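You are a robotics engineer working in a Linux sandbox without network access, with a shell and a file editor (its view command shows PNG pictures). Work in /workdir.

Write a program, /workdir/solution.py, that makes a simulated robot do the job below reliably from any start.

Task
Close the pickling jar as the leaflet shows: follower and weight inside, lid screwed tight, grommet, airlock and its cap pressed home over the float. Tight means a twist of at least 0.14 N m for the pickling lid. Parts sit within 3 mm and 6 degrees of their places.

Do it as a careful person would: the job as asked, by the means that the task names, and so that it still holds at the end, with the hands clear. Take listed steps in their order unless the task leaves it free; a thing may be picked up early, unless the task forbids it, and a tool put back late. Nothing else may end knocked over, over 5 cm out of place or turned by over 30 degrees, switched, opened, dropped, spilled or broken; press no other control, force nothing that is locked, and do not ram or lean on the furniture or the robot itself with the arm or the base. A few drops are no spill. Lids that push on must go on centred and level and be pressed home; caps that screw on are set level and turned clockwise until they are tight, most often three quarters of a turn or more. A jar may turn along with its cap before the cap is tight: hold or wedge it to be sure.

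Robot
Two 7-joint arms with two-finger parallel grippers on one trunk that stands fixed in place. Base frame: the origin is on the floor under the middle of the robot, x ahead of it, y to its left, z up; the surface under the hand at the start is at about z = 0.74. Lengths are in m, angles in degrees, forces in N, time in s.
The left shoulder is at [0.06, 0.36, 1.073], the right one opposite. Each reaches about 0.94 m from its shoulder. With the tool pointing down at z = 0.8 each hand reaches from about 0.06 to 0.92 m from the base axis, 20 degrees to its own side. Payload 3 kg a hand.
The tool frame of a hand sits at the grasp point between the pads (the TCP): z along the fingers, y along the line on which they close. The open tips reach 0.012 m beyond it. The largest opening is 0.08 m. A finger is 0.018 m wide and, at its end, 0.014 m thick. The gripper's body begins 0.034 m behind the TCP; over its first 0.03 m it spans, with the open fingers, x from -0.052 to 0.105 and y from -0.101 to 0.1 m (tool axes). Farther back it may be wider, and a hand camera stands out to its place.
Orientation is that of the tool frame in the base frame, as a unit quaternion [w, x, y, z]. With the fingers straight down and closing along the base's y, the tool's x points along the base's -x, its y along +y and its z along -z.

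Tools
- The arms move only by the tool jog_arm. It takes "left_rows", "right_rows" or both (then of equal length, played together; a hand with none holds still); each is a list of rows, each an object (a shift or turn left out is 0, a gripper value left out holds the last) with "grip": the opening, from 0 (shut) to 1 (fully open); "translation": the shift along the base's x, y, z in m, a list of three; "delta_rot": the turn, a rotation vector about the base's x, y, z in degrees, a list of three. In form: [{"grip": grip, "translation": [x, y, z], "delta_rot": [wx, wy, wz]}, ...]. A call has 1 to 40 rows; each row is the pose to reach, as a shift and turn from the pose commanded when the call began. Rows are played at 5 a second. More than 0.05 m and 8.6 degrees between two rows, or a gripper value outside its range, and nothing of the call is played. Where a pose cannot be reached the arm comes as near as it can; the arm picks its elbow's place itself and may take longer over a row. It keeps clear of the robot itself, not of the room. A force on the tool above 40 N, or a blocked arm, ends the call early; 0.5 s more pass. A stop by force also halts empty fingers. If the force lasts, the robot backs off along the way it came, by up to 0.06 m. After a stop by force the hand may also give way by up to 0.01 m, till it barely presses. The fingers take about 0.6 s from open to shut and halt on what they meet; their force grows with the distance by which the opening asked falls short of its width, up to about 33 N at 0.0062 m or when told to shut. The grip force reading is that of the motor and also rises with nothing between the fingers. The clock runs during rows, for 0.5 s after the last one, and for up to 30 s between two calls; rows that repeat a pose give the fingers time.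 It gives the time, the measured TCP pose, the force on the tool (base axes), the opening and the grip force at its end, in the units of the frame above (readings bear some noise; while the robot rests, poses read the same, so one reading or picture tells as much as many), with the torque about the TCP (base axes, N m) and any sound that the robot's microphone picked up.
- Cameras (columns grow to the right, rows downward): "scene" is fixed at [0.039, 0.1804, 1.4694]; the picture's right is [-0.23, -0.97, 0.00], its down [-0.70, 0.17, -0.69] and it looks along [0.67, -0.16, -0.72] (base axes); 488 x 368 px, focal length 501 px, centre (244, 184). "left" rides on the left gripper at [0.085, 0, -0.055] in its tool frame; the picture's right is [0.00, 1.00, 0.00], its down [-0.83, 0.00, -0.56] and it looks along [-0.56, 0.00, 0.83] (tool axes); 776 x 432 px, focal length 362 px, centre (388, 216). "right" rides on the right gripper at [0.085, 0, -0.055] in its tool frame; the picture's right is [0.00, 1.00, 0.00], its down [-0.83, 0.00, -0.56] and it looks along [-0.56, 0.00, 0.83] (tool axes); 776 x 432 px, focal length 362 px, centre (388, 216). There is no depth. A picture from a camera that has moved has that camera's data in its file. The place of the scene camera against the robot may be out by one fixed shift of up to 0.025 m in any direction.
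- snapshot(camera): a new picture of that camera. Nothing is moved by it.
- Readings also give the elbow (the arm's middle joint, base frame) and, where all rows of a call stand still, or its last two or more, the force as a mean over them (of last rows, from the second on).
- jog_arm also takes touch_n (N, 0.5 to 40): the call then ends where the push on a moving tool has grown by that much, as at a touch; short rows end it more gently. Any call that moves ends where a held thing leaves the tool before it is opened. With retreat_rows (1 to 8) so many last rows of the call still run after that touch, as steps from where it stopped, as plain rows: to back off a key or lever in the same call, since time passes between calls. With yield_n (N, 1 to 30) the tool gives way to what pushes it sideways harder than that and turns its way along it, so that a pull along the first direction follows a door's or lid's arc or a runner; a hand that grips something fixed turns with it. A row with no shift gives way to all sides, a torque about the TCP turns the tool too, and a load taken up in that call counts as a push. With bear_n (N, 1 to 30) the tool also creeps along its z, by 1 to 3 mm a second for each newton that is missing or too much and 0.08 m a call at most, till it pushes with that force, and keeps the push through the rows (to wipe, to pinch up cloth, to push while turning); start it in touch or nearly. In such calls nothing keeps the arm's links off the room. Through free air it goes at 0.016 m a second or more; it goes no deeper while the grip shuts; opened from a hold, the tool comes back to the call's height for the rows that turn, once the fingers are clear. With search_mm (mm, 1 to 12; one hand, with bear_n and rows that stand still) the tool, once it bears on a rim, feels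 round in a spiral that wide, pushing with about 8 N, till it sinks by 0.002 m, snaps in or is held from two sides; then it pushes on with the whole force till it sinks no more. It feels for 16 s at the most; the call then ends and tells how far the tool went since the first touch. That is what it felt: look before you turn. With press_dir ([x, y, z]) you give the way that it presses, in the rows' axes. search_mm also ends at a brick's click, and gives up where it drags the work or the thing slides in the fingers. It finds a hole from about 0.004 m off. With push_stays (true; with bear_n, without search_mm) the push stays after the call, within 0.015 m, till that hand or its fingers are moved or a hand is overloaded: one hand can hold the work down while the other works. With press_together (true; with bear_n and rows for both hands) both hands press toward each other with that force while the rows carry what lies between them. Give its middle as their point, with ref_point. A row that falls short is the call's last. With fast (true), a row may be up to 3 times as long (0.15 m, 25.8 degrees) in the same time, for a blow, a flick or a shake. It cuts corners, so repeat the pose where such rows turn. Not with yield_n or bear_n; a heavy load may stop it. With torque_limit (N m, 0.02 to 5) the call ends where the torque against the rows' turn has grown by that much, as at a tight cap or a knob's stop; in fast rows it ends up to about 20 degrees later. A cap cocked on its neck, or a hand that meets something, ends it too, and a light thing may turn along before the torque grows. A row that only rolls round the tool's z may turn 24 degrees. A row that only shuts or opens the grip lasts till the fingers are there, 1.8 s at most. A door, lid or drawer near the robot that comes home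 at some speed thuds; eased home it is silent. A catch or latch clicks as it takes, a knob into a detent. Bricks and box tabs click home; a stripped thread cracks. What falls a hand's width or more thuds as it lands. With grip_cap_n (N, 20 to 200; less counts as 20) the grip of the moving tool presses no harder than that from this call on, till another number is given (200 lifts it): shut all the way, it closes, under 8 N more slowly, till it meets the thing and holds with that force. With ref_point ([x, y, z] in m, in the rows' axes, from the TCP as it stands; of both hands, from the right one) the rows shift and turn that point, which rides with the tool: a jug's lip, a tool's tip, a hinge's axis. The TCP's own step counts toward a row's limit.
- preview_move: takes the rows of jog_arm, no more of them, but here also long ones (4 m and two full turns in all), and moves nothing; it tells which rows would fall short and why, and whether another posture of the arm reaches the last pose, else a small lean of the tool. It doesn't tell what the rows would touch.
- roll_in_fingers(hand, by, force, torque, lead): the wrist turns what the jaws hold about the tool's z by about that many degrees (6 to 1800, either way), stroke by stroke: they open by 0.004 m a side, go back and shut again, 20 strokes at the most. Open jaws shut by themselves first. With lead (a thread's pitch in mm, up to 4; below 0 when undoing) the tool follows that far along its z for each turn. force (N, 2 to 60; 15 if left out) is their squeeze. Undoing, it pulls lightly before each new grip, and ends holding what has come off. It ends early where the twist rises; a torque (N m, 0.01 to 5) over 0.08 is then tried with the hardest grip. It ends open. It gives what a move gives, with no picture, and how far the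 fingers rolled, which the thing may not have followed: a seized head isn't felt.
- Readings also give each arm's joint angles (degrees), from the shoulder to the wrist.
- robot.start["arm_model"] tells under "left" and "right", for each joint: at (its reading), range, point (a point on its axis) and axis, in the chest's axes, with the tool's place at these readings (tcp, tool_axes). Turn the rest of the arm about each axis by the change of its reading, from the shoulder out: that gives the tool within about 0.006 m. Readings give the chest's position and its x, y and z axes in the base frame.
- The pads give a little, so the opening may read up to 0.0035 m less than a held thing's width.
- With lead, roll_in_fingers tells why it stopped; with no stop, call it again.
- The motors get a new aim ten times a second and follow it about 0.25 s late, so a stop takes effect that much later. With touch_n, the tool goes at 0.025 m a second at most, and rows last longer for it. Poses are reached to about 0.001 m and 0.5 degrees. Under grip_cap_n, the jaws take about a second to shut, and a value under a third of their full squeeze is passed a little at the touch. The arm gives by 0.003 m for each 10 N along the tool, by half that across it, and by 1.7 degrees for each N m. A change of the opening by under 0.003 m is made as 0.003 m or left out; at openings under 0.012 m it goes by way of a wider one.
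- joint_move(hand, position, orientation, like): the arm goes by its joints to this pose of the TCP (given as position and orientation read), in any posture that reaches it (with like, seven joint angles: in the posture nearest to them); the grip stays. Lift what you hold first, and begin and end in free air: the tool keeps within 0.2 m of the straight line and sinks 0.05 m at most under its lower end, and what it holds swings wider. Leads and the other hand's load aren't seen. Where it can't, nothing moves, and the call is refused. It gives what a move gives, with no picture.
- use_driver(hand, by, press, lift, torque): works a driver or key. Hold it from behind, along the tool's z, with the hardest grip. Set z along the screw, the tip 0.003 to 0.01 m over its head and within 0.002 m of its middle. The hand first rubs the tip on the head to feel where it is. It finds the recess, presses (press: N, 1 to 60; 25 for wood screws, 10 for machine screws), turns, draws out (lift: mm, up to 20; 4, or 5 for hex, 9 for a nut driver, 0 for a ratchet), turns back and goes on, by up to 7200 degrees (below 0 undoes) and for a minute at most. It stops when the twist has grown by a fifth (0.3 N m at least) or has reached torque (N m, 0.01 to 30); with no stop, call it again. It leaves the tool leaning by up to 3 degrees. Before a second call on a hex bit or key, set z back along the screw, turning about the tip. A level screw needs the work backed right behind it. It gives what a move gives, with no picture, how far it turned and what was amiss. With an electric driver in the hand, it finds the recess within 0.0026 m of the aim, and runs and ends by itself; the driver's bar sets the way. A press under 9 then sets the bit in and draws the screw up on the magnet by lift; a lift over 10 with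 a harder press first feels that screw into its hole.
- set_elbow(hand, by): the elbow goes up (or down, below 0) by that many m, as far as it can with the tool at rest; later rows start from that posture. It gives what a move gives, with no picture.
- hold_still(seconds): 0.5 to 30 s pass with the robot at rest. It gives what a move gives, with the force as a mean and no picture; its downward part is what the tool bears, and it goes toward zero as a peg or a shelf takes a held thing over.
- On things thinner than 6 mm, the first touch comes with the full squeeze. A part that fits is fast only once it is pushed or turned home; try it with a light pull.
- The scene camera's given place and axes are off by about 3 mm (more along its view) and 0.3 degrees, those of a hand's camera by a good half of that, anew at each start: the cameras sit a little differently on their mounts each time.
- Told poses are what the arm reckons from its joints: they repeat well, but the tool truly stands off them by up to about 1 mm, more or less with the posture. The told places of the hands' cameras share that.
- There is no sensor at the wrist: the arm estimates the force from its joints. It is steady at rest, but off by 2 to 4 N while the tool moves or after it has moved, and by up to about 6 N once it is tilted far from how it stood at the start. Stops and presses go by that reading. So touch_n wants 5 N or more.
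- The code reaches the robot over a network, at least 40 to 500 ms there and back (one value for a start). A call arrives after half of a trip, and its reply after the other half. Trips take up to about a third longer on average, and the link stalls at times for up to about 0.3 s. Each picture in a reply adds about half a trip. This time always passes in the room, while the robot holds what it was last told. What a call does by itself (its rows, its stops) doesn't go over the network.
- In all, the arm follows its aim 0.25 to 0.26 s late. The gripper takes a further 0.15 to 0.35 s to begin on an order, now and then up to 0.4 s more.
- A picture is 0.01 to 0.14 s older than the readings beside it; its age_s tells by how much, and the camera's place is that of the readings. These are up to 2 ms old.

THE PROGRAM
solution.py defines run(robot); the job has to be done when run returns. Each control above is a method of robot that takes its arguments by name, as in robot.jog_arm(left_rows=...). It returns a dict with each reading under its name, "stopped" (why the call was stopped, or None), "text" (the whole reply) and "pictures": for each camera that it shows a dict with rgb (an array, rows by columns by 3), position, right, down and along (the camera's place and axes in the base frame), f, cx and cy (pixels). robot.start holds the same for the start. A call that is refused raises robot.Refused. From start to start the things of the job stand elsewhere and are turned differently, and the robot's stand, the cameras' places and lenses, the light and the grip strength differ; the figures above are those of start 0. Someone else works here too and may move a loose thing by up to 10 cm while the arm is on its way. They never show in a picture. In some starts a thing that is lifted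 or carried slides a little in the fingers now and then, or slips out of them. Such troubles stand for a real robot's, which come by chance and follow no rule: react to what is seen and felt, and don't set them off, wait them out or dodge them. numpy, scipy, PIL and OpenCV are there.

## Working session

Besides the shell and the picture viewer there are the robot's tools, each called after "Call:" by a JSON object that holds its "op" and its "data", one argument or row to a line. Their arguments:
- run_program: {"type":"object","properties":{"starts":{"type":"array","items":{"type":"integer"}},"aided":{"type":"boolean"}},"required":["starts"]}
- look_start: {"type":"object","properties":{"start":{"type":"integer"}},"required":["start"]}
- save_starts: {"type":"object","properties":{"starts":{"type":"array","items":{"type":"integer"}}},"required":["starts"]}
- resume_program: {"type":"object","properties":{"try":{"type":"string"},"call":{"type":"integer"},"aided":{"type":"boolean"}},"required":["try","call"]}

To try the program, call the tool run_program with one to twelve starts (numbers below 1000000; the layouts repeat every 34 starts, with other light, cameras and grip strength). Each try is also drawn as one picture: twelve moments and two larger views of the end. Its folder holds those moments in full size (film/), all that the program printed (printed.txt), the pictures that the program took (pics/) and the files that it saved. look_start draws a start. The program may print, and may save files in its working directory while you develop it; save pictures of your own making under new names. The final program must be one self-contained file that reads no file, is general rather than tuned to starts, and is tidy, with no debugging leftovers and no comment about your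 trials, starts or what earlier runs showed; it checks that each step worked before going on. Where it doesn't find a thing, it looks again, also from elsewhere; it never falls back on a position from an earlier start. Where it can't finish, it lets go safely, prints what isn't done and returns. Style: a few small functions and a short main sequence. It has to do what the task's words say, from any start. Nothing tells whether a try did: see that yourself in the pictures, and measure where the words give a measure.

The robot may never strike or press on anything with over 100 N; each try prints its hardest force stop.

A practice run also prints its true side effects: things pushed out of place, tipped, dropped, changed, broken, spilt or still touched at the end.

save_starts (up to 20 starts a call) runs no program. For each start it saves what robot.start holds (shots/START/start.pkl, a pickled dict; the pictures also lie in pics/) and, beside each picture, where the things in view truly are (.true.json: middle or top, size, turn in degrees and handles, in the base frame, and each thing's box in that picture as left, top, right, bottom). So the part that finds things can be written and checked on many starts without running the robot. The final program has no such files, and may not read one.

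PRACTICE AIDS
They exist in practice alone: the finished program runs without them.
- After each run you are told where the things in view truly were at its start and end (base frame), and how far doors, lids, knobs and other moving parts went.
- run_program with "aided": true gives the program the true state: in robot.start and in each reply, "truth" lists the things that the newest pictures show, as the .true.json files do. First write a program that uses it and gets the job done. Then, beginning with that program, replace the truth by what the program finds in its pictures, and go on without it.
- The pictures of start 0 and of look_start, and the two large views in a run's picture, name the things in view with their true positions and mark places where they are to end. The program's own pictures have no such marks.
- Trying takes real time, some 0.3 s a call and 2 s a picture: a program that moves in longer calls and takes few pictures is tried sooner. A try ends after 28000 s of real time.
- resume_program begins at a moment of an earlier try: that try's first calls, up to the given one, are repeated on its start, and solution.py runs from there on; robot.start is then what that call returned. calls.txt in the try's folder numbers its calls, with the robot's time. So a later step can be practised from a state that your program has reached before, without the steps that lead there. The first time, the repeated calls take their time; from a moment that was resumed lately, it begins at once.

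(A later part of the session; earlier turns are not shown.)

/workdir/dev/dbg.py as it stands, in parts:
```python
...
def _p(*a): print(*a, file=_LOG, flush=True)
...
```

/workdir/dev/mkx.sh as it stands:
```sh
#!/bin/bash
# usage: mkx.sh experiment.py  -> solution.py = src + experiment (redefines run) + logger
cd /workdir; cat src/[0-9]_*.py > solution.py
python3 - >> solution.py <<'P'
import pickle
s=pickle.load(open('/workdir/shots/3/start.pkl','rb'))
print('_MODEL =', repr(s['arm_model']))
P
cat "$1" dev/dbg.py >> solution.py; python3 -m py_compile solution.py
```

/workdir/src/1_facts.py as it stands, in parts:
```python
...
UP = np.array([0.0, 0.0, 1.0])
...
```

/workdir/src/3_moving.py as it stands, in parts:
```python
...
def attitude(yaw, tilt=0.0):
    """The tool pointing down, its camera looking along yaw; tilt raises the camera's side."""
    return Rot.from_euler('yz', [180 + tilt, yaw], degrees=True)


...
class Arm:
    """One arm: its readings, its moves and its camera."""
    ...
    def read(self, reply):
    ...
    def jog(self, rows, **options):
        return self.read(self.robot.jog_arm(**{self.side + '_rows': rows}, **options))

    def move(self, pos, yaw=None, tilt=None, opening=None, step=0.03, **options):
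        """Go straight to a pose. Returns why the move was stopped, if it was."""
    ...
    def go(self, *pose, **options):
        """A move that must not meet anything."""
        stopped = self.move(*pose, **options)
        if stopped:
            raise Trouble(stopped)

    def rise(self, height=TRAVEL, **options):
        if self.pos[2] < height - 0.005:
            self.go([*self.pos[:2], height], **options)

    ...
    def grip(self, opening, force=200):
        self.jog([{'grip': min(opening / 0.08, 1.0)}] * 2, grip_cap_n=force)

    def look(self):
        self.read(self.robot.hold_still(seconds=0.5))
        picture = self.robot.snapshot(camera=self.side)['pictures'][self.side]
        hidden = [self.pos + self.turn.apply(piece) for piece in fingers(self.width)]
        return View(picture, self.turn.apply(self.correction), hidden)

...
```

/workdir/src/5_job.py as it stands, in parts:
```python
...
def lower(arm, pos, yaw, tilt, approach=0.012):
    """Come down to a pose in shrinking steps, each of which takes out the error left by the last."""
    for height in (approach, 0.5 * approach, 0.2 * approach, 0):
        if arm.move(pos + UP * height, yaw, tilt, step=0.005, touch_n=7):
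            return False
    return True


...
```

Call:
{"op": "resume_program", "data": {
  "try": "runs/017_start10",
  "call": 300,
  "aided": true
}}

```text
start 10: the program ran to its end; ended at 558 s after 22 calls; force stops 0; side effects: pj cap is still touched; picture: runs/018_start10/film.png
truly, at the start (base frame, m): pickling jar middle [0.78, -0.111, 0.81], turned -99.0 degrees; pickle follower middle [0.839, 0.078, 0.755], turned -164.0 degrees; pickling weight middle [0.634, -0.152, 0.749], turned 164.0 degrees; airlock float middle [0.501, -0.187, 0.755], turned -167.0 degrees; pickling lid middle [0.702, 0.071, 0.751], turned 31.0 degrees; rubber grommet middle [0.491, -0.022, 0.749], turned 59.0 degrees; airlock middle [0.548, -0.112, 0.777], turned 147.0 degrees; airlock cap middle [0.678, -0.074, 0.746], turned -16.0 degrees; pickling jar leaflet middle [0.725, -0.374, 0.873], turned 178.0 degrees; drying block middle [0.548, -0.112, 0.75], turned 147.0 degrees
truly, at the end (base frame, m): pickling jar middle [0.782, -0.112, 0.81], turned -127.0 degrees; pickle follower middle [0.782, -0.113, 0.863], turned -67.0 degrees; pickling weight middle [0.783, -0.113, 0.861], turned -136.0 degrees; airlock float middle [0.783, -0.114, 0.944], turned -80.0 degrees; pickling lid middle [0.782, -0.112, 0.878], turned -2.0 degrees; rubber grommet middle [0.783, -0.112, 0.905], turned 83.0 degrees; airlock middle [0.783, -0.112, 0.931], turned -132.0 degrees; airlock cap middle [0.783, -0.112, 0.961], turned 78.0 degrees; pickling jar leaflet middle [0.725, -0.374, 0.873], turned 178.0 degrees; drying block middle [0.548, -0.112, 0.75], turned 147.0 degrees
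```

```bash
cd /workdir; cut -c1-330 runs/018_start10/log.txt | grep -v 'snap$'
```

```text
['arm_model', 'chest axes', 'chest position', 'clock', 'left_elbow', 'left_force', 'left_grasp_force', 'left_joint angles', 'left_orientation', 'left_position', 'left_width', 'left_wrist_torque', 'pictures', "right joints allow a turn about the tool's z of", 'right_elbow', 'right_force', 'right_grasp_force', 'right_joint angles'
#1 532.6 r [0.7818, -0.1127, 1.0009] yaw 109.1 tilt -0.1,0.3 F [-0.7, 0.2, 0.6] Tz 0.16 w 0.0 g 27.3 
#2 534.1 r [0.7829, -0.1121, 0.9895] yaw 109.1 tilt -0.3,0.1 F [-0.1, -1.4, 2.1] Tz 0.03 w 0.057 g 0.2 
#3 535.8 r [0.783, -0.1124, 0.9668] yaw 109.1 tilt 0.3,-0.2 F [-0.5, -2.5, 2.2] Tz 0.07 w 0.057 g 0.0 {'touch_n': 7}
#4 537.0 r [0.7819, -0.1126, 0.9594] yaw 109.1 tilt 0.2,-0.1 F [-0.5, -2.2, 2.4] Tz 0.08 w 0.057 g 0.1 {'touch_n': 7}
#5 538.0 r [0.7824, -0.1124, 0.9573] yaw 109.1 tilt -0.3,0.1 F [0.0, -1.8, 2.2] Tz 0.11 w 0.057 g 0.0 {'touch_n': 7}
#6 539.0 r [0.7822, -0.1128, 0.9544] yaw 109.1 tilt 0.0,0.0 F [0.6, -2.8, 2.8] Tz 0.11 w 0.057 g 0.1 {'touch_n': 7}
#7 541.4 r [0.7817, -0.1126, 0.9549] yaw 109.1 tilt 0.2,0.0 F [-0.1, -2.4, 3.1] Tz 0.06 w 0.0403 g 16.8 {'grip_cap_n': 20}
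#8 542.8 r [0.7825, -0.1121, 0.9569] yaw 109.1 tilt 0.2,0.3 F [-1.1, -2.2, 1.9] Tz 0.05 w 0.0403 g 16.5 
{'jar': [0.782, -0.112, 0.81], 'lid': [0.782, -0.112, 0.878], 'grommet': [0.783, -0.112, 0.892], 'airlock': [0.783, -0.112, 0.918], 'cap': [0.782, -0.112, 0.948]}
#11 546.7 r [0.7826, -0.1125, 0.9606] yaw 109.1 tilt 0.0,0.0 F [-1.1, -2.1, 0.8] Tz 0.07 w 0.0403 g 20.7 
{'jar': [0.782, -0.112, 0.81], 'lid': [0.782, -0.112, 0.878], 'grommet': [0.783, -0.112, 0.896], 'airlock': [0.783, -0.112, 0.922], 'cap': [0.782, -0.112, 0.952]}
#14 549.8 r [0.7827, -0.1125, 0.9643] yaw 109.1 tilt -0.0,-0.3 F [0.6, -1.3, 0.9] Tz 0.1 w 0.0403 g 20.6 
{'jar': [0.782, -0.112, 0.81], 'lid': [0.782, -0.112, 0.878], 'grommet': [0.783, -0.112, 0.899], 'airlock': [0.783, -0.112, 0.925], 'cap': [0.782, -0.112, 0.955]}
#17 553.0 r [0.7817, -0.1119, 0.9664] yaw 109.1 tilt -0.0,-0.3 F [0.6, -1.6, 0.6] Tz 0.02 w 0.0403 g 21.5 
{'jar': [0.782, -0.112, 0.81], 'lid': [0.782, -0.112, 0.878], 'grommet': [0.783, -0.111, 0.901], 'airlock': [0.782, -0.112, 0.927], 'cap': [0.782, -0.112, 0.958]}
#20 556.4 r [0.7831, -0.1123, 0.9692] yaw 109.1 tilt 0.1,0.2 F [-0.6, -2.1, -0.1] Tz 0.08 w 0.0403 g 20.1 
{'jar': [0.782, -0.112, 0.81], 'lid': [0.782, -0.112, 0.878], 'grommet': [0.783, -0.112, 0.905], 'airlock': [0.783, -0.112, 0.931], 'cap': [0.783, -0.112, 0.961]}
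END {'jar': ([0.782, -0.112, 0.81], 0), 'follower': ([0.782, -0.113, 0.863], 0), 'weight': ([0.783, -0.113, 0.861], 0), 'float': ([0.783, -0.114, 0.944], 1), 'lid': ([0.782, -0.112, 0.878], 0), 'grommet': ([0.783, -0.112, 0.905], 1), 'airlock': ([0.783, -0.112, 0.931], 1), 'cap': ([0.783, -0.112, 0.961], 1), 'block': ([0.548, -0
```

```bash
cd /workdir && cat > dev/x2.py <<'E'
def run(robot):
    _p([k for k in robot.start if not k.startswith(('left','right'))])
    arm = Arm(robot, 'right')
    arm.read(robot.hold_still(seconds=0.5))
    yaw, free = arm.yaw, arm.force * [1, 1, 0]
    for k in range(13):
        side = (arm.force - free) * [1, 1, 0]
        r = arm.jog([{'translation': list(side * 1e-4 - UP * 0.0011), 'delta_rot': list(0.7 * (attitude(yaw) * arm.turn.inv()).as_rotvec(degrees=True))}] * 2)
        _p('   T', arm.torque, [(k, r[k]) for k in r if not k.startswith(('left','right','chest','text','pic','clock'))])
        if arm.force[2] > 34: break
    arm.jog([{'translation': [0, 0, 0.004 * k]} for k in range(1, 9)])
E
dev/mkx.sh dev/x2.py
```

```text
(no output)
```

Call:
{"op": "resume_program", "data": {
  "try": "runs/017_start10",
  "call": 297,
  "aided": false
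}}

```text
start 10: the program ran to its end; ended at 545 s after 15 calls; force stops 0; side effects: none; picture: runs/019_start10/film.png
truly, at the start (base frame, m): pickling jar middle [0.78, -0.111, 0.81], turned -99.0 degrees; pickle follower middle [0.839, 0.078, 0.755], turned -164.0 degrees; pickling weight middle [0.634, -0.152, 0.749], turned 164.0 degrees; airlock float middle [0.501, -0.187, 0.755], turned -167.0 degrees; pickling lid middle [0.702, 0.071, 0.751], turned 31.0 degrees; rubber grommet middle [0.491, -0.022, 0.749], turned 59.0 degrees; airlock middle [0.548, -0.112, 0.777], turned 147.0 degrees; airlock cap middle [0.678, -0.074, 0.746], turned -16.0 degrees; pickling jar leaflet middle [0.725, -0.374, 0.873], turned 178.0 degrees; drying block middle [0.548, -0.112, 0.75], turned 147.0 degrees
truly, at the end (base frame, m): pickling jar middle [0.782, -0.112, 0.81], turned -127.0 degrees; pickle follower middle [0.782, -0.113, 0.863], turned -67.0 degrees; pickling weight middle [0.782, -0.113, 0.861], turned -136.0 degrees; airlock float middle [0.783, -0.113, 0.929], turned -80.0 degrees; pickling lid middle [0.782, -0.112, 0.878], turned -2.0 degrees; rubber grommet middle [0.782, -0.112, 0.89], turned 83.0 degrees; airlock middle [0.782, -0.112, 0.916], turned -131.0 degrees; airlock cap middle [0.782, -0.112, 0.946], turned 78.0 degrees; pickling jar leaflet middle [0.725, -0.374, 0.873], turned 178.0 degrees; drying block middle [0.548, -0.112, 0.75], turned 147.0 degrees
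```

```bash
cd /workdir && cut -c1-200 $(ls -d runs/* | tail -1)/log.txt
```

```text
['stopped', 'text', 'clock', 'chest position', 'chest axes', 'stopped in row 5 (right hand)', 'pictures', 'arm_model']
#2 528.1 r [0.7824, -0.1122, 0.9658] yaw 109.1 tilt -0.2,-0.0 F [0.6, -1.0, 4.2] Tz -0.02 w 0.0 g 27.3 
   T [-0.03  0.11 -0.02] [('stopped', None)]
#3 529.2 r [0.7824, -0.1122, 0.9657] yaw 109.1 tilt -0.2,-0.1 F [0.6, -1.0, 5.9] Tz -0.03 w 0.0 g 27.1 
   T [-0.05  0.13 -0.03] [('stopped', None)]
#4 530.4 r [0.7825, -0.1121, 0.9657] yaw 109.1 tilt -0.2,-0.1 F [0.2, -1.2, 7.4] Tz -0.04 w 0.0 g 26.8 
   T [-0.03  0.14 -0.04] [('stopped', None)]
#5 531.6 r [0.7825, -0.112, 0.9656] yaw 109.1 tilt 0.5,0.1 F [-0.9, -1.3, 9.1] Tz 0.05 w 0.0 g 27.4 
   T [-0.03  0.11  0.05] [('stopped', None)]
#6 532.7 r [0.7824, -0.1124, 0.9655] yaw 109.1 tilt 0.0,-0.2 F [0.5, -0.3, 10.3] Tz 0.06 w 0.0 g 27.1 
   T [-0.09  0.1   0.06] [('stopped', None)]
#7 533.9 r [0.7827, -0.1122, 0.9655] yaw 109.1 tilt 0.2,0.0 F [-0.6, -0.8, 12.2] Tz 0.08 w 0.0 g 27.2 
   T [-0.09  0.12  0.08] [('stopped', None)]
#8 535.1 r [0.7823, -0.1125, 0.9642] yaw 109.1 tilt 0.1,-0.1 F [-2.1, -2.0, 13.7] Tz 0.06 w 0.0 g 27.4  heard: snap
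   T [-0.01  0.14  0.06] [('stopped', None), ('heard', 'snap')]
#9 536.3 r [0.7823, -0.1125, 0.9642] yaw 109.1 tilt 0.1,-0.1 F [-1.4, -2.0, 14.6] Tz 0.12 w 0.0 g 27.4 
   T [-0.05  0.11  0.12] [('stopped', None)]
#10 537.5 r [0.782, -0.1126, 0.9641] yaw 109.1 tilt -0.2,-0.4 F [0.8, -2.0, 15.5] Tz 0.02 w 0.0 g 27.6 
   T [-0.03  0.04  0.02] [('stopped', None)]
#11 538.7 r [0.7823, -0.1127, 0.9641] yaw 109.1 tilt -0.2,0.3 F [0.2, -1.7, 17.0] Tz 0.09 w 0.0 g 26.7 
   T [0.07 0.02 0.09] [('stopped', None)]
#12 539.9 r [0.7822, -0.1126, 0.9641] yaw 109.0 tilt -0.1,-0.3 F [-0.7, -2.3, 18.3] Tz 0.05 w 0.0 g 26.7 
   T [0.11 0.06 0.05] [('stopped', None)]
#13 541.1 r [0.7823, -0.1126, 0.9641] yaw 109.1 tilt -0.1,-0.3 F [-2.0, -2.4, 19.9] Tz 0.05 w 0.0 g 27.1 
   T [0.09 0.07 0.05] [('stopped', None)]
#14 542.3 r [0.7823, -0.1125, 0.964] yaw 109.5 tilt 0.2,0.1 F [-2.1, -2.5, 21.6] Tz 0.07 w 0.0 g 26.7  heard: pop
   T [0.16 0.08 0.07] [('stopped', None), ('heard', 'pop')]
#15 544.6 r [0.7811, -0.1136, 0.9834] yaw 109.5 tilt 0.1,0.8 F [-0.6, -1.0, -0.1] Tz 0.1 w 0.0 g 27.1  heard: snap
END {}
```

```bash
cd /workdir && cat > dev/x2.py <<'E'
def run(robot):
    side = 'right' if robot.start['right_position'][2] < 1.1 else 'left'
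    arm = Arm(robot, side)
    arm.read(robot.hold_still(seconds=0.5))
    out = []
    def note(r, tag): out.append(f"{tag} z{arm.pos[2]*1000:.1f} F{arm.force.round().astype(int).tolist()} T{arm.torque.tolist()} {r.get('heard','')}".replace(', ', ','))
    for cycle in range(2):
        n = 0
        while arm.force[2] < 32 and n < 16:
            r = arm.jog([{'translation': [0, 0, -0.003]}] * 2); n += 1
            note(r, 'down')
            if 'pop' in r.get('heard', ''):
                for _ in range(3): note(arm.read(robot.hold_still(seconds=1)), 'hold')
        for k in range(n):
            note(arm.jog([{'translation': [0, 0, 0.003]}] * 2), 'up')
    arm.jog([{'translation': [0, 0, 0.004 * k]} for k in range(1, 9)])
    open('out.txt', 'w').write('\n'.join(out))
E
dev/mkx.sh dev/x2.py
```

```text
(no output)
```

Call:
{"op": "resume_program", "data": {
  "try": "runs/017_start10",
  "call": 297
}}

```text
start 10: the program ran to its end; ended at 572 s after 37 calls; force stops 0; side effects: none; picture: runs/020_start10/film.png
truly, at the start (base frame, m): pickling jar middle [0.78, -0.111, 0.81], turned -99.0 degrees; pickle follower middle [0.839, 0.078, 0.755], turned -164.0 degrees; pickling weight middle [0.634, -0.152, 0.749], turned 164.0 degrees; airlock float middle [0.501, -0.187, 0.755], turned -167.0 degrees; pickling lid middle [0.702, 0.071, 0.751], turned 31.0 degrees; rubber grommet middle [0.491, -0.022, 0.749], turned 59.0 degrees; airlock middle [0.548, -0.112, 0.777], turned 147.0 degrees; airlock cap middle [0.678, -0.074, 0.746], turned -16.0 degrees; pickling jar leaflet middle [0.725, -0.374, 0.873], turned 178.0 degrees; drying block middle [0.548, -0.112, 0.75], turned 147.0 degrees
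truly, at the end (base frame, m): pickling jar middle [0.782, -0.112, 0.81], turned -127.0 degrees; pickle follower middle [0.782, -0.113, 0.863], turned -67.0 degrees; pickling weight middle [0.782, -0.113, 0.861], turned -136.0 degrees; airlock float middle [0.783, -0.113, 0.929], turned -80.0 degrees; pickling lid middle [0.782, -0.112, 0.878], turned -2.0 degrees; rubber grommet middle [0.782, -0.112, 0.89], turned 83.0 degrees; airlock middle [0.782, -0.112, 0.916], turned -132.0 degrees; airlock cap middle [0.782, -0.112, 0.946], turned 78.0 degrees; pickling jar leaflet middle [0.725, -0.374, 0.873], turned 178.0 degrees; drying block middle [0.548, -0.112, 0.75], turned 147.0 degrees
```

```bash
cd /workdir && cat $(ls -d runs/* | tail -1)/out.txt
```

```text
down z965.7 F[0,-1,6] T[-0.04,0.13,-0.02] 
down z965.6 F[-2,-2,11] T[-0.07,0.18,-0.03] 
down z964.5 F[-3,-2,14] T[-0.06,0.2,-0.07] snap
down z964.5 F[-4,-3,18] T[-0.13,0.18,-0.03] 
down z964.3 F[-3,-2,22] T[-0.16,0.2,-0.01] pop
hold z964.3 F[-3,-2,22] T[-0.16,0.2,0.01] 
hold z964.3 F[-3,-2,22] T[-0.18,0.23,0.01] 
hold z964.3 F[-3,-2,22] T[-0.19,0.23,0.01] 
down z964.2 F[-4,-2,27] T[-0.16,0.22,-0.05] 
down z964.1 F[-4,-3,32] T[-0.14,0.2,-0.02] 
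down z964.1 F[-5,-4,36] T[-0.15,0.25,-0.02] 
up z964.2 F[-4,-4,32] T[-0.16,0.22,0.02] 
up z964.2 F[-4,-3,27] T[-0.14,0.17,0.0] 
up z964.1 F[-2,-3,22] T[-0.16,0.14,-0.03] 
up z964.2 F[-2,-2,18] T[-0.15,0.16,0.04] 
up z964.3 F[-1,-1,14] T[-0.13,0.12,0.05] 
up z964.4 F[-1,-1,10] T[-0.09,0.07,0.02] 
up z964.5 F[1,-1,5] T[-0.04,0.04,0.06] 
up z965.3 F[1,0,1] T[-0.03,0.01,0.06] 
down z964.6 F[0,-1,4] T[0.03,-0.01,0.05] 
down z964.6 F[0,0,8] T[0.04,0.03,0.05] 
down z964.5 F[0,-1,13] T[0.01,-0.04,0.07] 
down z964.4 F[-3,-1,18] T[-0.05,0.09,0.08] 
down z964.4 F[-3,-2,22] T[-0.04,0.09,0.1] 
down z964.3 F[-4,-3,26] T[-0.06,0.08,0.08] 
down z964.3 F[-5,-3,30] T[-0.08,0.12,0.09] 
down z964.2 F[-6,-4,35] T[-0.07,0.06,0.13] 
up z964.3 F[-5,-3,31] T[-0.07,0.06,0.11] 
up z964.3 F[-4,-3,26] T[-0.08,0.01,0.12] 
up z964.2 F[-3,-3,22] T[-0.07,-0.02,0.13] 
up z964.3 F[-3,-1,18] T[-0.02,-0.01,0.11] 
up z964.4 F[-2,-1,13] T[-0.03,-0.05,0.11] 
up z964.5 F[0,0,8] T[0.0,-0.03,0.09] 
up z964.5 F[-1,-1,4] T[-0.04,-0.06,0.09] 
up z965.5 F[0,-1,1] T[-0.04,0.06,0.06] 
```

```bash
cd /workdir && cat > dev/x2.py <<'E'
def run(robot):
    side = 'right' if robot.start['right_position'][2] < 1.1 else 'left'
    arm = Arm(robot, side)
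    arm.read(robot.hold_still(seconds=0.5))
    out = []
    def note(r, tag): out.append(f"{tag} z{arm.pos[2]*1000:.1f} F{arm.force.round().astype(int).tolist()} T{arm.torque.tolist()} {r.get('heard','')}".replace(', ', ','))
    cap = arm.width < 0.01 and arm.pos[2] > 0.95
    n = 0
    while arm.force[2] < (13 if cap else 32) and n < 16:
        r = arm.jog([{'translation': [0, 0, -0.003]}] * 2); n += 1
        note(r, 'down')
    note(arm.read(robot.hold_still(seconds=3)), 'hold')
    if cap:
        for s in (1, 1, 1, -1, -1, -1, -1, -1, -1, 1, 1, 1):
            note(arm.jog([{'translation': [0.001 * s, 0, 0]}] * 2), 'side')
    note(arm.jog([{'translation': [0, 0, 0.004 * k]} for k in range(1, 12)]), 'up')
    open('out.txt', 'w').write('\n'.join(out))
E
dev/mkx.sh dev/x2.py
```

```text
(no output)
```

Call:
{"op": "resume_program", "data": {
  "try": "runs/017_start10",
  "call": 297
}}

```text
start 10: the program ran to its end; ended at 552 s after 18 calls; force stops 0; side effects: none; picture: runs/021_start10/film.png
truly, at the start (base frame, m): pickling jar middle [0.78, -0.111, 0.81], turned -99.0 degrees; pickle follower middle [0.839, 0.078, 0.755], turned -164.0 degrees; pickling weight middle [0.634, -0.152, 0.749], turned 164.0 degrees; airlock float middle [0.501, -0.187, 0.755], turned -167.0 degrees; pickling lid middle [0.702, 0.071, 0.751], turned 31.0 degrees; rubber grommet middle [0.491, -0.022, 0.749], turned 59.0 degrees; airlock middle [0.548, -0.112, 0.777], turned 147.0 degrees; airlock cap middle [0.678, -0.074, 0.746], turned -16.0 degrees; pickling jar leaflet middle [0.725, -0.374, 0.873], turned 178.0 degrees; drying block middle [0.548, -0.112, 0.75], turned 147.0 degrees
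truly, at the end (base frame, m): pickling jar middle [0.782, -0.112, 0.81], turned -127.0 degrees; pickle follower middle [0.782, -0.113, 0.863], turned -67.0 degrees; pickling weight middle [0.782, -0.113, 0.861], turned -136.0 degrees; airlock float middle [0.783, -0.113, 0.929], turned -80.0 degrees; pickling lid middle [0.782, -0.112, 0.878], turned -2.0 degrees; rubber grommet middle [0.782, -0.112, 0.89], turned 83.0 degrees; airlock middle [0.782, -0.112, 0.916], turned -132.0 degrees; airlock cap middle [0.782, -0.112, 0.946], turned 78.0 degrees; pickling jar leaflet middle [0.725, -0.374, 0.873], turned 178.0 degrees; drying block middle [0.548, -0.112, 0.75], turned 147.0 degrees
```

Call:
{"op": "resume_program", "data": {
  "try": "runs/017_start10",
  "call": 237
}}

```text
start 10: the program ran to its end; ended at 447 s after 10 calls; force stops 0; side effects: none; picture: runs/022_start10/film.png
truly, at the start (base frame, m): pickling jar middle [0.78, -0.111, 0.81], turned -99.0 degrees; pickle follower middle [0.839, 0.078, 0.755], turned -164.0 degrees; pickling weight middle [0.634, -0.152, 0.749], turned 164.0 degrees; airlock float middle [0.501, -0.187, 0.755], turned -167.0 degrees; pickling lid middle [0.702, 0.071, 0.751], turned 31.0 degrees; rubber grommet middle [0.491, -0.022, 0.749], turned 59.0 degrees; airlock middle [0.548, -0.112, 0.777], turned 147.0 degrees; airlock cap middle [0.678, -0.074, 0.746], turned -16.0 degrees; pickling jar leaflet middle [0.725, -0.374, 0.873], turned 178.0 degrees; drying block middle [0.548, -0.112, 0.75], turned 147.0 degrees
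truly, at the end (base frame, m): pickling jar middle [0.782, -0.112, 0.81], turned -127.0 degrees; pickle follower middle [0.782, -0.113, 0.863], turned -67.0 degrees; pickling weight middle [0.782, -0.113, 0.861], turned -136.0 degrees; airlock float middle [0.501, -0.187, 0.755], turned -167.0 degrees; pickling lid middle [0.782, -0.112, 0.878], turned -2.0 degrees; rubber grommet middle [0.782, -0.112, 0.89], turned 83.0 degrees; airlock middle [0.782, -0.112, 0.916], turned -132.0 degrees; airlock cap middle [0.678, -0.074, 0.746], turned -16.0 degrees; pickling jar leaflet middle [0.725, -0.374, 0.873], turned 178.0 degrees; drying block middle [0.548, -0.112, 0.75], turned 147.0 degrees
```

```bash
cd /workdir && for d in $(ls -d runs/* | tail -2); do cat $d/out.txt; echo; echo; done
```

```text
down z965.7 F[0,-1,6] T[-0.04,0.13,-0.02] 
down z965.6 F[-2,-2,11] T[-0.07,0.18,-0.03] 
down z964.5 F[-3,-2,14] T[-0.06,0.2,-0.07] snap
hold z964.5 F[-3,-2,14] T[-0.09,0.2,-0.08] 
side z964.6 F[-3,-2,14] T[-0.12,0.17,-0.04] 
side z964.8 F[-4,-2,14] T[-0.07,0.17,-0.09] 
side z964.7 F[-3,-3,14] T[0.0,0.19,-0.05] 
side z964.7 F[-3,-3,14] T[0.04,0.23,0.04] 
side z964.4 F[-3,-2,13] T[0.1,0.19,0.07] 
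side z964.5 F[-1,-3,13] T[0.06,0.16,0.02] 
side z964.5 F[1,-2,13] T[0.02,0.12,0.01] 
side z964.5 F[2,-2,13] T[0.05,0.1,0.0] 
side z964.7 F[4,-2,12] T[0.12,0.06,0.06] 
side z964.6 F[4,-2,12] T[0.13,0.07,0.05] 
side z964.6 F[2,-2,12] T[0.13,0.1,0.06] 
side z964.6 F[-1,-3,13] T[0.03,0.15,0.05] 
up z1000.9 F[0,-2,1] T[0.14,-0.09,0.15] 

down z962.2 F[-1,-2,8] T[0.14,0.03,-0.06] 
down z962.1 F[-2,-3,12] T[0.13,0.16,-0.06] 
down z962.0 F[-3,-4,17] T[0.14,0.2,-0.04] 
down z960.7 F[-5,-4,21] T[0.13,0.27,-0.04] snap
down z960.7 F[-4,-5,25] T[0.14,0.22,0.0] 
down z960.6 F[-4,-5,29] T[0.09,0.28,-0.01] 
down z960.6 F[-6,-6,34] T[0.07,0.34,0.03] 
hold z960.6 F[-5,-6,34] T[0.09,0.32,0.01] 
up z984.1 F[0,-1,0] T[0.18,-0.17,0.0] 
```

```bash
cd /workdir && cat > dev/x2.py <<'E'
def run(robot):
    side = 'right' if robot.start['right_position'][2] < 1.1 else 'left'
    arm = Arm(robot, side)
    arm.read(robot.hold_still(seconds=0.5))
    out = []
    def note(r, tag): out.append(f"{tag} z{arm.pos[2]*1000:.1f} F{arm.force.round().astype(int).tolist()} {r.get('heard','')} {r['stopped'] or ''}".replace(', ', ','))
    if arm.pos[2] < 0.97:   # taps
        for depth in (0.009, 0.012, 0.015, 0.018, 0.021, 0.024):
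            note(arm.jog([{'translation': [0, 0, -depth * t]} for t in (0.5, 1, 1, 0.5, 0)]), f'tap {depth}')
    else:
        p = np.array([0.7824, -0.1124, 0.9545])
        arm.rise(1.0)
        arm.go([*p[:2], 0.99], arm.yaw, 0, opening=0.057)
        lower(arm, p, arm.yaw, 0)
        arm.grip(0, 20)
        note(arm.jog([{'translation': [0, 0, 0.002 * k]} for k in (1, 2, 2)]), 'lift')
        note(arm.jog([{'translation': [0, 0, -0.001 * k]} for k in (1, 2, 3, 3)]), 'back')
        arm.grip(0.055)
        arm.rise(0.995)
        arm.go([*p[:2], 0.99], arm.yaw, 0, opening=0)
        lower(arm, p + UP * 0.017, arm.yaw, 0)
        arm.move(p + UP * 0.006, arm.yaw, 0, step=0.002, touch_n=6)
        while arm.force[2] < 30 and len(out) < 16:
            note(arm.jog([{'translation': [0, 0, -0.002]}] * 2), 'down')
    note(arm.jog([{'translation': [0, 0, 0.004 * k]} for k in range(1, 12)]), 'up')
    open('out.txt', 'w').write('\n'.join(out))
E
dev/mkx.sh dev/x2.py
```

```text
(no output)
```

Call:
{"op": "resume_program", "data": {
  "try": "runs/017_start10",
  "call": 297
}}

```text
start 10: the program ran to its end; ended at 541 s after 8 calls; force stops 0; side effects: none; picture: runs/023_start10/film.png
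truly, at the start (base frame, m): pickling jar middle [0.78, -0.111, 0.81], turned -99.0 degrees; pickle follower middle [0.839, 0.078, 0.755], turned -164.0 degrees; pickling weight middle [0.634, -0.152, 0.749], turned 164.0 degrees; airlock float middle [0.501, -0.187, 0.755], turned -167.0 degrees; pickling lid middle [0.702, 0.071, 0.751], turned 31.0 degrees; rubber grommet middle [0.491, -0.022, 0.749], turned 59.0 degrees; airlock middle [0.548, -0.112, 0.777], turned 147.0 degrees; airlock cap middle [0.678, -0.074, 0.746], turned -16.0 degrees; pickling jar leaflet middle [0.725, -0.374, 0.873], turned 178.0 degrees; drying block middle [0.548, -0.112, 0.75], turned 147.0 degrees
truly, at the end (base frame, m): pickling jar middle [0.782, -0.112, 0.81], turned -127.0 degrees; pickle follower middle [0.782, -0.113, 0.863], turned -67.0 degrees; pickling weight middle [0.782, -0.113, 0.861], turned -136.0 degrees; airlock float middle [0.783, -0.113, 0.929], turned -80.0 degrees; pickling lid middle [0.782, -0.112, 0.878], turned -2.0 degrees; rubber grommet middle [0.782, -0.112, 0.89], turned 83.0 degrees; airlock middle [0.782, -0.112, 0.916], turned -132.0 degrees; airlock cap middle [0.782, -0.112, 0.946], turned 78.0 degrees; pickling jar leaflet middle [0.725, -0.374, 0.873], turned 178.0 degrees; drying block middle [0.548, -0.112, 0.75], turned 147.0 degrees
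```

Call:
{"op": "resume_program", "data": {
  "try": "runs/017_start10",
  "call": 300
}}

```text
start 10: the program ran to its end; ended at 572 s after 30 calls; force stops 0; side effects: none; picture: runs/024_start10/film.png
truly, at the start (base frame, m): pickling jar middle [0.78, -0.111, 0.81], turned -99.0 degrees; pickle follower middle [0.839, 0.078, 0.755], turned -164.0 degrees; pickling weight middle [0.634, -0.152, 0.749], turned 164.0 degrees; airlock float middle [0.501, -0.187, 0.755], turned -167.0 degrees; pickling lid middle [0.702, 0.071, 0.751], turned 31.0 degrees; rubber grommet middle [0.491, -0.022, 0.749], turned 59.0 degrees; airlock middle [0.548, -0.112, 0.777], turned 147.0 degrees; airlock cap middle [0.678, -0.074, 0.746], turned -16.0 degrees; pickling jar leaflet middle [0.725, -0.374, 0.873], turned 178.0 degrees; drying block middle [0.548, -0.112, 0.75], turned 147.0 degrees
truly, at the end (base frame, m): pickling jar middle [0.782, -0.112, 0.81], turned -127.0 degrees; pickle follower middle [0.782, -0.113, 0.863], turned -67.0 degrees; pickling weight middle [0.782, -0.113, 0.861], turned -136.0 degrees; airlock float middle [0.782, -0.113, 0.929], turned -80.0 degrees; pickling lid middle [0.782, -0.112, 0.878], turned -2.0 degrees; rubber grommet middle [0.782, -0.112, 0.89], turned 83.0 degrees; airlock middle [0.782, -0.112, 0.916], turned -132.0 degrees; airlock cap middle [0.782, -0.112, 0.946], turned 77.0 degrees; pickling jar leaflet middle [0.725, -0.374, 0.873], turned 178.0 degrees; drying block middle [0.548, -0.112, 0.75], turned 147.0 degrees
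```

```bash
cd /workdir && for d in $(ls -d runs/* | tail -2); do cat $d/out.txt; echo; grep -a heard $d/log.txt | cut -c1-150; echo; done
```

```text
tap 0.009 z965.4 F[2,-1,2] snap 
tap 0.012 z965.2 F[1,-2,2]  
tap 0.015 z965.3 F[1,-1,1]  
tap 0.018 z965.1 F[0,-1,2]  
tap 0.021 z965.2 F[0,-2,2]  
tap 0.024 z965.1 F[0,-2,2]  
up z1009.4 F[-1,-3,2]  
#2 528.7 r [0.7821, -0.1123, 0.9654] yaw 109.1 tilt -0.2,-0.0 F [1.5, -1.4, 2.1] Tz -0.08 w 0.0 g 27.3  heard: snap

lift z957.5 F[0,-2,3]  
back z955.2 F[1,-2,4]  
down z965.7 F[-2,-1,4]  
down z965.5 F[-2,-1,7]  
down z965.4 F[-2,-1,10]  
down z965.2 F[-2,-1,13]  
down z964.9 F[-2,-1,15]  
down z964.2 F[-2,-2,16]  
down z964.1 F[-4,-2,20]  
down z964.1 F[-4,-2,23]  
down z964.1 F[-4,-3,25]  
down z964.0 F[-5,-4,29]  
down z964.0 F[-6,-4,30]  
up z987.1 F[0,-2,0]  
```

```bash
cd /workdir && cat > dev/x2.py <<'E'
def run(robot):
    side = 'right' if robot.start['right_position'][2] < 1.1 else 'left'
    arm = Arm(robot, side)
    arm.read(robot.hold_still(seconds=0.5))
    out = []
    def note(r, tag): out.append(f"{tag} z{arm.pos[2]*1000:.1f} F{arm.force.round().astype(int).tolist()} {r.get('heard','')} {(r['stopped'] or '')[:60]}".replace(', ', ',')); return r.get('heard', '')
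    p = np.array([0.7824, -0.1124, 0.9545])
    for lift in (0.006, 0.012, 0.025):
        arm.rise(1.0)
        arm.go([*p[:2], 0.99], arm.yaw, 0, opening=0.057)
        lower(arm, p, arm.yaw, 0)
        arm.grip(0, 20)
        note(arm.jog([{'translation': [0, 0, lift * k]} for k in (0.3, 0.6, 1, 1, 1)]), 'lift')
        note(arm.jog([{'translation': [0, 0, -(lift - 0.001) * k]} for k in np.linspace(0.1, 1, 10)], touch_n=6), 'back')
        arm.grip(0.055)
        arm.rise(0.995)
        arm.go([*p[:2], 0.99], arm.yaw, 0, opening=0)
        lower(arm, p + UP * 0.017, arm.yaw, 0)
        arm.move(p + UP * 0.006, arm.yaw, 0, step=0.002, touch_n=6)
        h = ''
        for depth in (0.006, 0.009, 0.012, 0.015, 0.018, 0.021, 0.024):
            h = note(arm.jog([{'translation': [0, 0, -depth * t]} for t in (0.5, 1, 1, 0.5, 0)]), f'tap {depth}')
            if h: break
        if h: break
    note(arm.jog([{'translation': [0, 0, 0.004 * k]} for k in range(1, 12)]), 'up')
    open('out.txt', 'w').write('\n'.join(out))
E
dev/mkx.sh dev/x2.py
```

```text
(no output)
```

Call:
{"op": "resume_program", "data": {
  "try": "runs/017_start10",
  "call": 300
}}

```text
start 10: the program ran to its end; ended at 649 s after 74 calls; force stops 0; side effects: none; picture: runs/025_start10/film.png
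truly, at the start (base frame, m): pickling jar middle [0.78, -0.111, 0.81], turned -99.0 degrees; pickle follower middle [0.839, 0.078, 0.755], turned -164.0 degrees; pickling weight middle [0.634, -0.152, 0.749], turned 164.0 degrees; airlock float middle [0.501, -0.187, 0.755], turned -167.0 degrees; pickling lid middle [0.702, 0.071, 0.751], turned 31.0 degrees; rubber grommet middle [0.491, -0.022, 0.749], turned 59.0 degrees; airlock middle [0.548, -0.112, 0.777], turned 147.0 degrees; airlock cap middle [0.678, -0.074, 0.746], turned -16.0 degrees; pickling jar leaflet middle [0.725, -0.374, 0.873], turned 178.0 degrees; drying block middle [0.548, -0.112, 0.75], turned 147.0 degrees
truly, at the end (base frame, m): pickling jar middle [0.782, -0.112, 0.81], turned -127.0 degrees; pickle follower middle [0.781, -0.113, 0.863], turned -67.0 degrees; pickling weight middle [0.782, -0.113, 0.861], turned -136.0 degrees; airlock float middle [0.783, -0.113, 0.929], turned -80.0 degrees; pickling lid middle [0.782, -0.112, 0.878], turned -2.0 degrees; rubber grommet middle [0.782, -0.112, 0.89], turned 83.0 degrees; airlock middle [0.782, -0.112, 0.916], turned -131.0 degrees; airlock cap middle [0.782, -0.112, 0.946], turned 78.0 degrees; pickling jar leaflet middle [0.725, -0.374, 0.873], turned 178.0 degrees; drying block middle [0.548, -0.112, 0.75], turned 147.0 degrees
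```

```bash
cd /workdir && for d in $(ls -d runs/* | tail -1); do cat $d/out.txt; echo; grep -a heard $d/log.txt | cut -c1-150; echo; done
```

```text
lift z960.2 F[0,-2,2]  
back z955.2 F[0,-2,3]  
tap 0.006 z965.8 F[0,-2,3]  
tap 0.009 z965.8 F[0,-2,3]  
tap 0.012 z965.3 F[0,-2,2]  
tap 0.015 z964.9 F[0,-2,2]  
tap 0.018 z965.0 F[1,-2,2]  
tap 0.021 z964.8 F[0,-2,2]  
tap 0.024 z964.9 F[1,-2,1]  
lift z965.6 F[0,-2,1]  
back z955.4 F[-1,-2,3]  
tap 0.006 z965.8 F[0,-2,3]  
tap 0.009 z965.8 F[0,-1,2]  
tap 0.012 z965.1 F[0,-2,1]  
tap 0.015 z965.2 F[0,-1,1]  
tap 0.018 z965.1 F[0,-2,1]  
tap 0.021 z965.0 F[0,-2,1]  
tap 0.024 z964.9 F[1,-3,1]  
lift z979.6 F[0,-1,1]  
back z955.2 F[2,-1,3]  
tap 0.006 z965.6 F[-1,-2,3]  
tap 0.009 z965.6 F[-1,-2,3]  
tap 0.012 z965.2 F[0,-2,1]  
tap 0.015 z965.7 F[0,-2,1]  
tap 0.018 z964.9 F[-1,-2,0]  
tap 0.021 z965.7 F[0,-2,1]  
tap 0.024 z965.3 F[1,-2,0]  
up z1009.1 F[1,-2,1]  
```

```bash
cd /workdir && cat > dev/x1.py <<'E'
def run(robot):
    arm = Arm(robot, 'right')
    arm.read(robot.hold_still(seconds=0.5))
    for depth in (0.009,):
        arm.jog([{'translation': [0, 0, -depth * t]} for t in (0.5, 1, 1, 0.5, 0)])
    p = np.array([0.7824, -0.1124, 0.9545])
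    arm.rise(1.0)
    arm.go([*p[:2], 0.99], arm.yaw, 0, opening=0.057)
    lower(arm, p, arm.yaw, 0)
    arm.grip(0, 20)
    for k in range(6):
        arm.jog([{'translation': [0, 0, 0.002]}] * 2)
        arm.look()
        _p({k: _T[k]['centre'][2] for k in ('jar', 'lid', 'grommet', 'airlock', 'cap')})
E
dev/mkx.sh dev/x1.py
```

```text
(no output)
```

Call:
{"op": "resume_program", "data": {
  "try": "runs/017_start10",
  "call": 297,
  "aided": true
}}

```text
start 10: the program ran to its end; ended at 557 s after 27 calls; force stops 0; side effects: pj cap is still touched; picture: runs/026_start10/film.png
truly, at the start (base frame, m): pickling jar middle [0.78, -0.111, 0.81], turned -99.0 degrees; pickle follower middle [0.839, 0.078, 0.755], turned -164.0 degrees; pickling weight middle [0.634, -0.152, 0.749], turned 164.0 degrees; airlock float middle [0.501, -0.187, 0.755], turned -167.0 degrees; pickling lid middle [0.702, 0.071, 0.751], turned 31.0 degrees; rubber grommet middle [0.491, -0.022, 0.749], turned 59.0 degrees; airlock middle [0.548, -0.112, 0.777], turned 147.0 degrees; airlock cap middle [0.678, -0.074, 0.746], turned -16.0 degrees; pickling jar leaflet middle [0.725, -0.374, 0.873], turned 178.0 degrees; drying block middle [0.548, -0.112, 0.75], turned 147.0 degrees
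truly, at the end (base frame, m): pickling jar middle [0.783, -0.111, 0.819], turned -130.0 degrees; pickle follower middle [0.782, -0.112, 0.872], turned -70.0 degrees; pickling weight middle [0.782, -0.112, 0.87], turned -139.0 degrees; airlock float middle [0.783, -0.113, 0.938], turned -83.0 degrees; pickling lid middle [0.783, -0.112, 0.887], turned -5.0 degrees; rubber grommet middle [0.782, -0.112, 0.899], turned 80.0 degrees; airlock middle [0.782, -0.112, 0.925], turned -134.0 degrees; airlock cap middle [0.782, -0.112, 0.955], turned 75.0 degrees; pickling jar leaflet middle [0.725, -0.374, 0.873], turned 178.0 degrees; drying block middle [0.548, -0.112, 0.75], turned 147.0 degrees
```

```bash
cd /workdir && for d in $(ls -d runs/* | tail -1); do grep -av 'snap$\|touch_n\|END' $d/log.txt | sed 's/yaw.*F \[/F [/' | cut -c1-150; grep -a heard $d/log.txt | cut -c1-150; done
```

```text
#3 529.9 r [0.7823, -0.1129, 1.0004] F [-1.3, -1.0, -0.1] Tz -0.05 w 0.0 g 27.3 
#4 531.5 r [0.782, -0.1123, 0.9896] F [-1.5, -1.4, 0.7] Tz 0.09 w 0.057 g 0.0 
#9 538.8 r [0.7823, -0.1127, 0.9552] F [-0.4, -2.6, 1.4] Tz 0.22 w 0.0403 g 17.5 {'grip_cap_n': 20}
#10 540.5 r [0.7823, -0.1126, 0.9552] F [0.0, -2.1, -1.5] Tz 0.22 w 0.0403 g 20.3 
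{'jar': 0.81, 'lid': 0.878, 'grommet': 0.89, 'airlock': 0.916, 'cap': 0.946}
#13 543.5 r [0.7822, -0.1127, 0.9555] F [0.6, -1.9, -5.8] Tz 0.21 w 0.0403 g 20.8 
{'jar': 0.81, 'lid': 0.878, 'grommet': 0.89, 'airlock': 0.916, 'cap': 0.947}
#16 546.4 r [0.7824, -0.1126, 0.9576] F [1.0, -2.2, -7.5] Tz 0.23 w 0.0403 g 19.9 
{'jar': 0.812, 'lid': 0.88, 'grommet': 0.892, 'airlock': 0.918, 'cap': 0.949}
#19 549.3 r [0.7821, -0.112, 0.9604] F [0.7, -2.1, -7.5] Tz 0.12 w 0.0399 g 20.4 
{'jar': 0.815, 'lid': 0.883, 'grommet': 0.895, 'airlock': 0.921, 'cap': 0.951}
#22 552.3 r [0.7824, -0.112, 0.9618] F [0.3, -2.2, -8.0] Tz 0.08 w 0.0399 g 19.4 
{'jar': 0.816, 'lid': 0.884, 'grommet': 0.896, 'airlock': 0.923, 'cap': 0.953}
#25 555.1 r [0.7824, -0.1122, 0.9646] F [-0.1, -3.1, -8.4] Tz 0.15 w 0.0399 g 19.7 
{'jar': 0.819, 'lid': 0.887, 'grommet': 0.899, 'airlock': 0.925, 'cap': 0.955}
#2 528.7 r [0.7821, -0.1123, 0.9654] yaw 109.1 tilt -0.2,-0.0 F [1.5, -1.4, 2.1] Tz -0.08 w 0.0 g 27.3  heard: snap
```

```bash
cd /workdir && cat > dev/x2.py <<'E'
def run(robot):
    side = 'right' if robot.start['right_position'][2] < 1.1 else 'left'
    arm = Arm(robot, side)
    arm.read(robot.hold_still(seconds=0.5))
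    out = []
    def note(r, tag): out.append(f"{tag} z{arm.pos[2]*1000:.1f} F{arm.force.round().astype(int).tolist()} {r.get('heard','')} {(r['stopped'] or '')[:60]}".replace(', ', ',')); return r.get('heard', '')
    for depth in (0.004, 0.006, 0.008, 0.010, 0.012, 0.014, 0.016, 0.018, 0.020, 0.022, 0.024):
        if note(arm.jog([{'translation': [0, 0, -depth * t]} for t in (0.5, 1, 1, 0.5, 0)]), f'tap {depth}'): break
    for depth, n in ((depth, 3), (depth, 5), (0.02, 2), (0.02, 3), (0.02, 4), (0.02, 6), (0.02, 9), (0.02, 14)):
        if note(arm.jog([{'translation': [0, 0, -depth * t]} for t in (0.5, *[1] * n, 0.5, 0)]), f'tap {depth} x{n}'): break
    note(arm.jog([{'translation': [0, 0, 0.004 * k]} for k in range(1, 12)]), 'up')
    open('out.txt', 'w').write('\n'.join(out))
E
dev/mkx.sh dev/x2.py
```

```text
(no output)
```

Call:
{"op": "resume_program", "data": {
  "try": "runs/017_start10",
  "call": 297
}}

```text
start 10: the program ran to its end; ended at 557 s after 14 calls; force stops 0; side effects: none; picture: runs/027_start10/film.png
truly, at the start (base frame, m): pickling jar middle [0.78, -0.111, 0.81], turned -99.0 degrees; pickle follower middle [0.839, 0.078, 0.755], turned -164.0 degrees; pickling weight middle [0.634, -0.152, 0.749], turned 164.0 degrees; airlock float middle [0.501, -0.187, 0.755], turned -167.0 degrees; pickling lid middle [0.702, 0.071, 0.751], turned 31.0 degrees; rubber grommet middle [0.491, -0.022, 0.749], turned 59.0 degrees; airlock middle [0.548, -0.112, 0.777], turned 147.0 degrees; airlock cap middle [0.678, -0.074, 0.746], turned -16.0 degrees; pickling jar leaflet middle [0.725, -0.374, 0.873], turned 178.0 degrees; drying block middle [0.548, -0.112, 0.75], turned 147.0 degrees
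truly, at the end (base frame, m): pickling jar middle [0.782, -0.112, 0.81], turned -127.0 degrees; pickle follower middle [0.782, -0.113, 0.863], turned -67.0 degrees; pickling weight middle [0.782, -0.113, 0.861], turned -136.0 degrees; airlock float middle [0.783, -0.113, 0.929], turned -80.0 degrees; pickling lid middle [0.782, -0.112, 0.878], turned -2.0 degrees; rubber grommet middle [0.782, -0.112, 0.89], turned 83.0 degrees; airlock middle [0.782, -0.112, 0.916], turned -132.0 degrees; airlock cap middle [0.782, -0.112, 0.946], turned 78.0 degrees; pickling jar leaflet middle [0.725, -0.374, 0.873], turned 178.0 degrees; drying block middle [0.548, -0.112, 0.75], turned 147.0 degrees
```

Call:
{"op": "resume_program", "data": {
  "try": "runs/017_start5",
  "call": 314
}}

```text
start 5: the program ran to its end; ended at 521 s after 15 calls; force stops 0; side effects: none; picture: runs/028_start5/film.png
truly, at the start (base frame, m): pickling jar middle [0.555, -0.202, 0.81], turned -120.0 degrees; pickle follower middle [0.482, -0.065, 0.755], turned -101.0 degrees; pickling weight middle [0.725, -0.183, 0.749], turned -85.0 degrees; airlock float middle [0.542, -0.023, 0.755], turned -121.0 degrees; pickling lid middle [0.379, 0.049, 0.751], turned 121.0 degrees; rubber grommet middle [0.61, -0.095, 0.749], turned -141.0 degrees; airlock middle [0.432, -0.183, 0.777], turned 156.0 degrees; airlock cap middle [0.299, -0.122, 0.746], turned 63.0 degrees; pickling jar leaflet middle [0.513, -0.435, 0.873], turned -178.0 degrees; drying block middle [0.432, -0.183, 0.75], turned 156.0 degrees
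truly, at the end (base frame, m): pickling jar middle [0.561, -0.206, 0.81], turned -135.0 degrees; pickle follower middle [0.56, -0.205, 0.863], turned 169.0 degrees; pickling weight middle [0.561, -0.205, 0.861], turned -8.0 degrees; airlock float middle [0.562, -0.205, 0.929], turned 139.0 degrees; pickling lid middle [0.561, -0.206, 0.878], turned 21.0 degrees; rubber grommet middle [0.561, -0.206, 0.89], turned -65.0 degrees; airlock middle [0.561, -0.206, 0.916], turned 68.0 degrees; airlock cap middle [0.561, -0.206, 0.946], turned -18.0 degrees; drying block middle [0.432, -0.183, 0.75], turned 156.0 degrees; pickling jar leaflet middle [0.513, -0.435, 0.873], turned -178.0 degrees
```

```bash
cd /workdir && for d in $(ls -d runs/* | tail -2); do cat $d/out.txt; echo;echo; done
```

```text
tap 0.004 z965.9 F[1,-1,3]  
tap 0.006 z965.9 F[1,-1,3]  
tap 0.008 z965.8 F[1,-1,2]  
tap 0.01 z965.4 F[1,-1,2] snap 
tap 0.01 x3 z965.5 F[1,-2,2]  
tap 0.01 x5 z965.6 F[1,-2,2]  
tap 0.02 x2 z965.2 F[0,-3,3]  
tap 0.02 x3 z965.0 F[1,-2,2]  
tap 0.02 x4 z965.2 F[1,-2,1]  
tap 0.02 x6 z965.0 F[1,-2,1]  
tap 0.02 x9 z965.0 F[0,-2,1]  
tap 0.02 x14 z965.1 F[0,-2,1]  
up z1009.5 F[0,-1,1]  

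tap 0.004 z966.2 F[-1,0,3]  
tap 0.006 z966.4 F[0,0,2]  
tap 0.008 z966.4 F[0,1,3]  
tap 0.01 z966.4 F[0,0,1]  
tap 0.012 z965.9 F[0,0,2] snap 
tap 0.012 x3 z965.9 F[-1,0,3]  
tap 0.012 x5 z966.0 F[0,1,3]  
tap 0.02 x2 z966.3 F[-1,1,0]  
tap 0.02 x3 z965.7 F[-2,2,0]  
tap 0.02 x4 z965.8 F[-2,-1,1]  
tap 0.02 x6 z965.9 F[0,-1,1]  
tap 0.02 x9 z965.9 F[1,1,-1]  
tap 0.02 x14 z965.8 F[2,0,0]  
up z1009.9 F[-1,0,1]  
```

```bash
cd /workdir && cat > dev/x2.py <<'E'
def run(robot):
    side = 'right' if robot.start['right_position'][2] < 1.1 else 'left'
    arm = Arm(robot, side)
    arm.read(robot.hold_still(seconds=0.5))
    out = []
    def note(r, tag): out.append(f"{tag} z{arm.pos[2]*1000:.1f} F{arm.force.round().astype(int).tolist()} T{arm.torque.tolist()} {r.get('heard','')} {(r['stopped'] or '')[:60]}".replace(', ', ',')); return r.get('heard', '')
    for depth in (0.010, 0.012, 0.014):
        if note(arm.jog([{'translation': [0, 0, -depth * t]} for t in (0.5, 1, 1, 0.5, 0)]), f'tap {depth}'): break
    note(arm.jog([{'translation': [0, 0, -0.02 * t]} for t in (0.5, 1, 1)]), 'down 20')
    note(arm.read(robot.hold_still(seconds=3)), 'hold')
    note(arm.jog([{'translation': [0, 0, -0.002]}] * 2), 'down 2')
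    note(arm.jog([{'translation': [0, 0, 0.022 * t]} for t in (0.5, 1, 1)]), 'up 22')
    for k in range(7):
        note(arm.jog([{'translation': [0, 0, -0.003]}] * 2), 'down 3')
    note(arm.jog([{'translation': [0, 0, 0.004 * k]} for k in range(1, 12)]), 'up')
    open('out.txt', 'w').write('\n'.join(out))
E
dev/mkx.sh dev/x2.py
```

```text
(no output)
```

Call:
{"op": "resume_program", "data": {
  "try": "runs/017_start10",
  "call": 297
}}

```text
start 10: the program ran to its end; ended at 548 s after 14 calls; force stops 0; side effects: none; picture: runs/029_start10/film.png
truly, at the start (base frame, m): pickling jar middle [0.78, -0.111, 0.81], turned -99.0 degrees; pickle follower middle [0.839, 0.078, 0.755], turned -164.0 degrees; pickling weight middle [0.634, -0.152, 0.749], turned 164.0 degrees; airlock float middle [0.501, -0.187, 0.755], turned -167.0 degrees; pickling lid middle [0.702, 0.071, 0.751], turned 31.0 degrees; rubber grommet middle [0.491, -0.022, 0.749], turned 59.0 degrees; airlock middle [0.548, -0.112, 0.777], turned 147.0 degrees; airlock cap middle [0.678, -0.074, 0.746], turned -16.0 degrees; pickling jar leaflet middle [0.725, -0.374, 0.873], turned 178.0 degrees; drying block middle [0.548, -0.112, 0.75], turned 147.0 degrees
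truly, at the end (base frame, m): pickling jar middle [0.782, -0.112, 0.81], turned -127.0 degrees; pickle follower middle [0.782, -0.113, 0.863], turned -67.0 degrees; pickling weight middle [0.782, -0.113, 0.861], turned -136.0 degrees; airlock float middle [0.783, -0.113, 0.929], turned -80.0 degrees; pickling lid middle [0.782, -0.112, 0.878], turned -2.0 degrees; rubber grommet middle [0.782, -0.112, 0.89], turned 83.0 degrees; airlock middle [0.782, -0.112, 0.916], turned -132.0 degrees; airlock cap middle [0.782, -0.112, 0.946], turned 78.0 degrees; pickling jar leaflet middle [0.725, -0.374, 0.873], turned 178.0 degrees; drying block middle [0.548, -0.112, 0.75], turned 147.0 degrees
```

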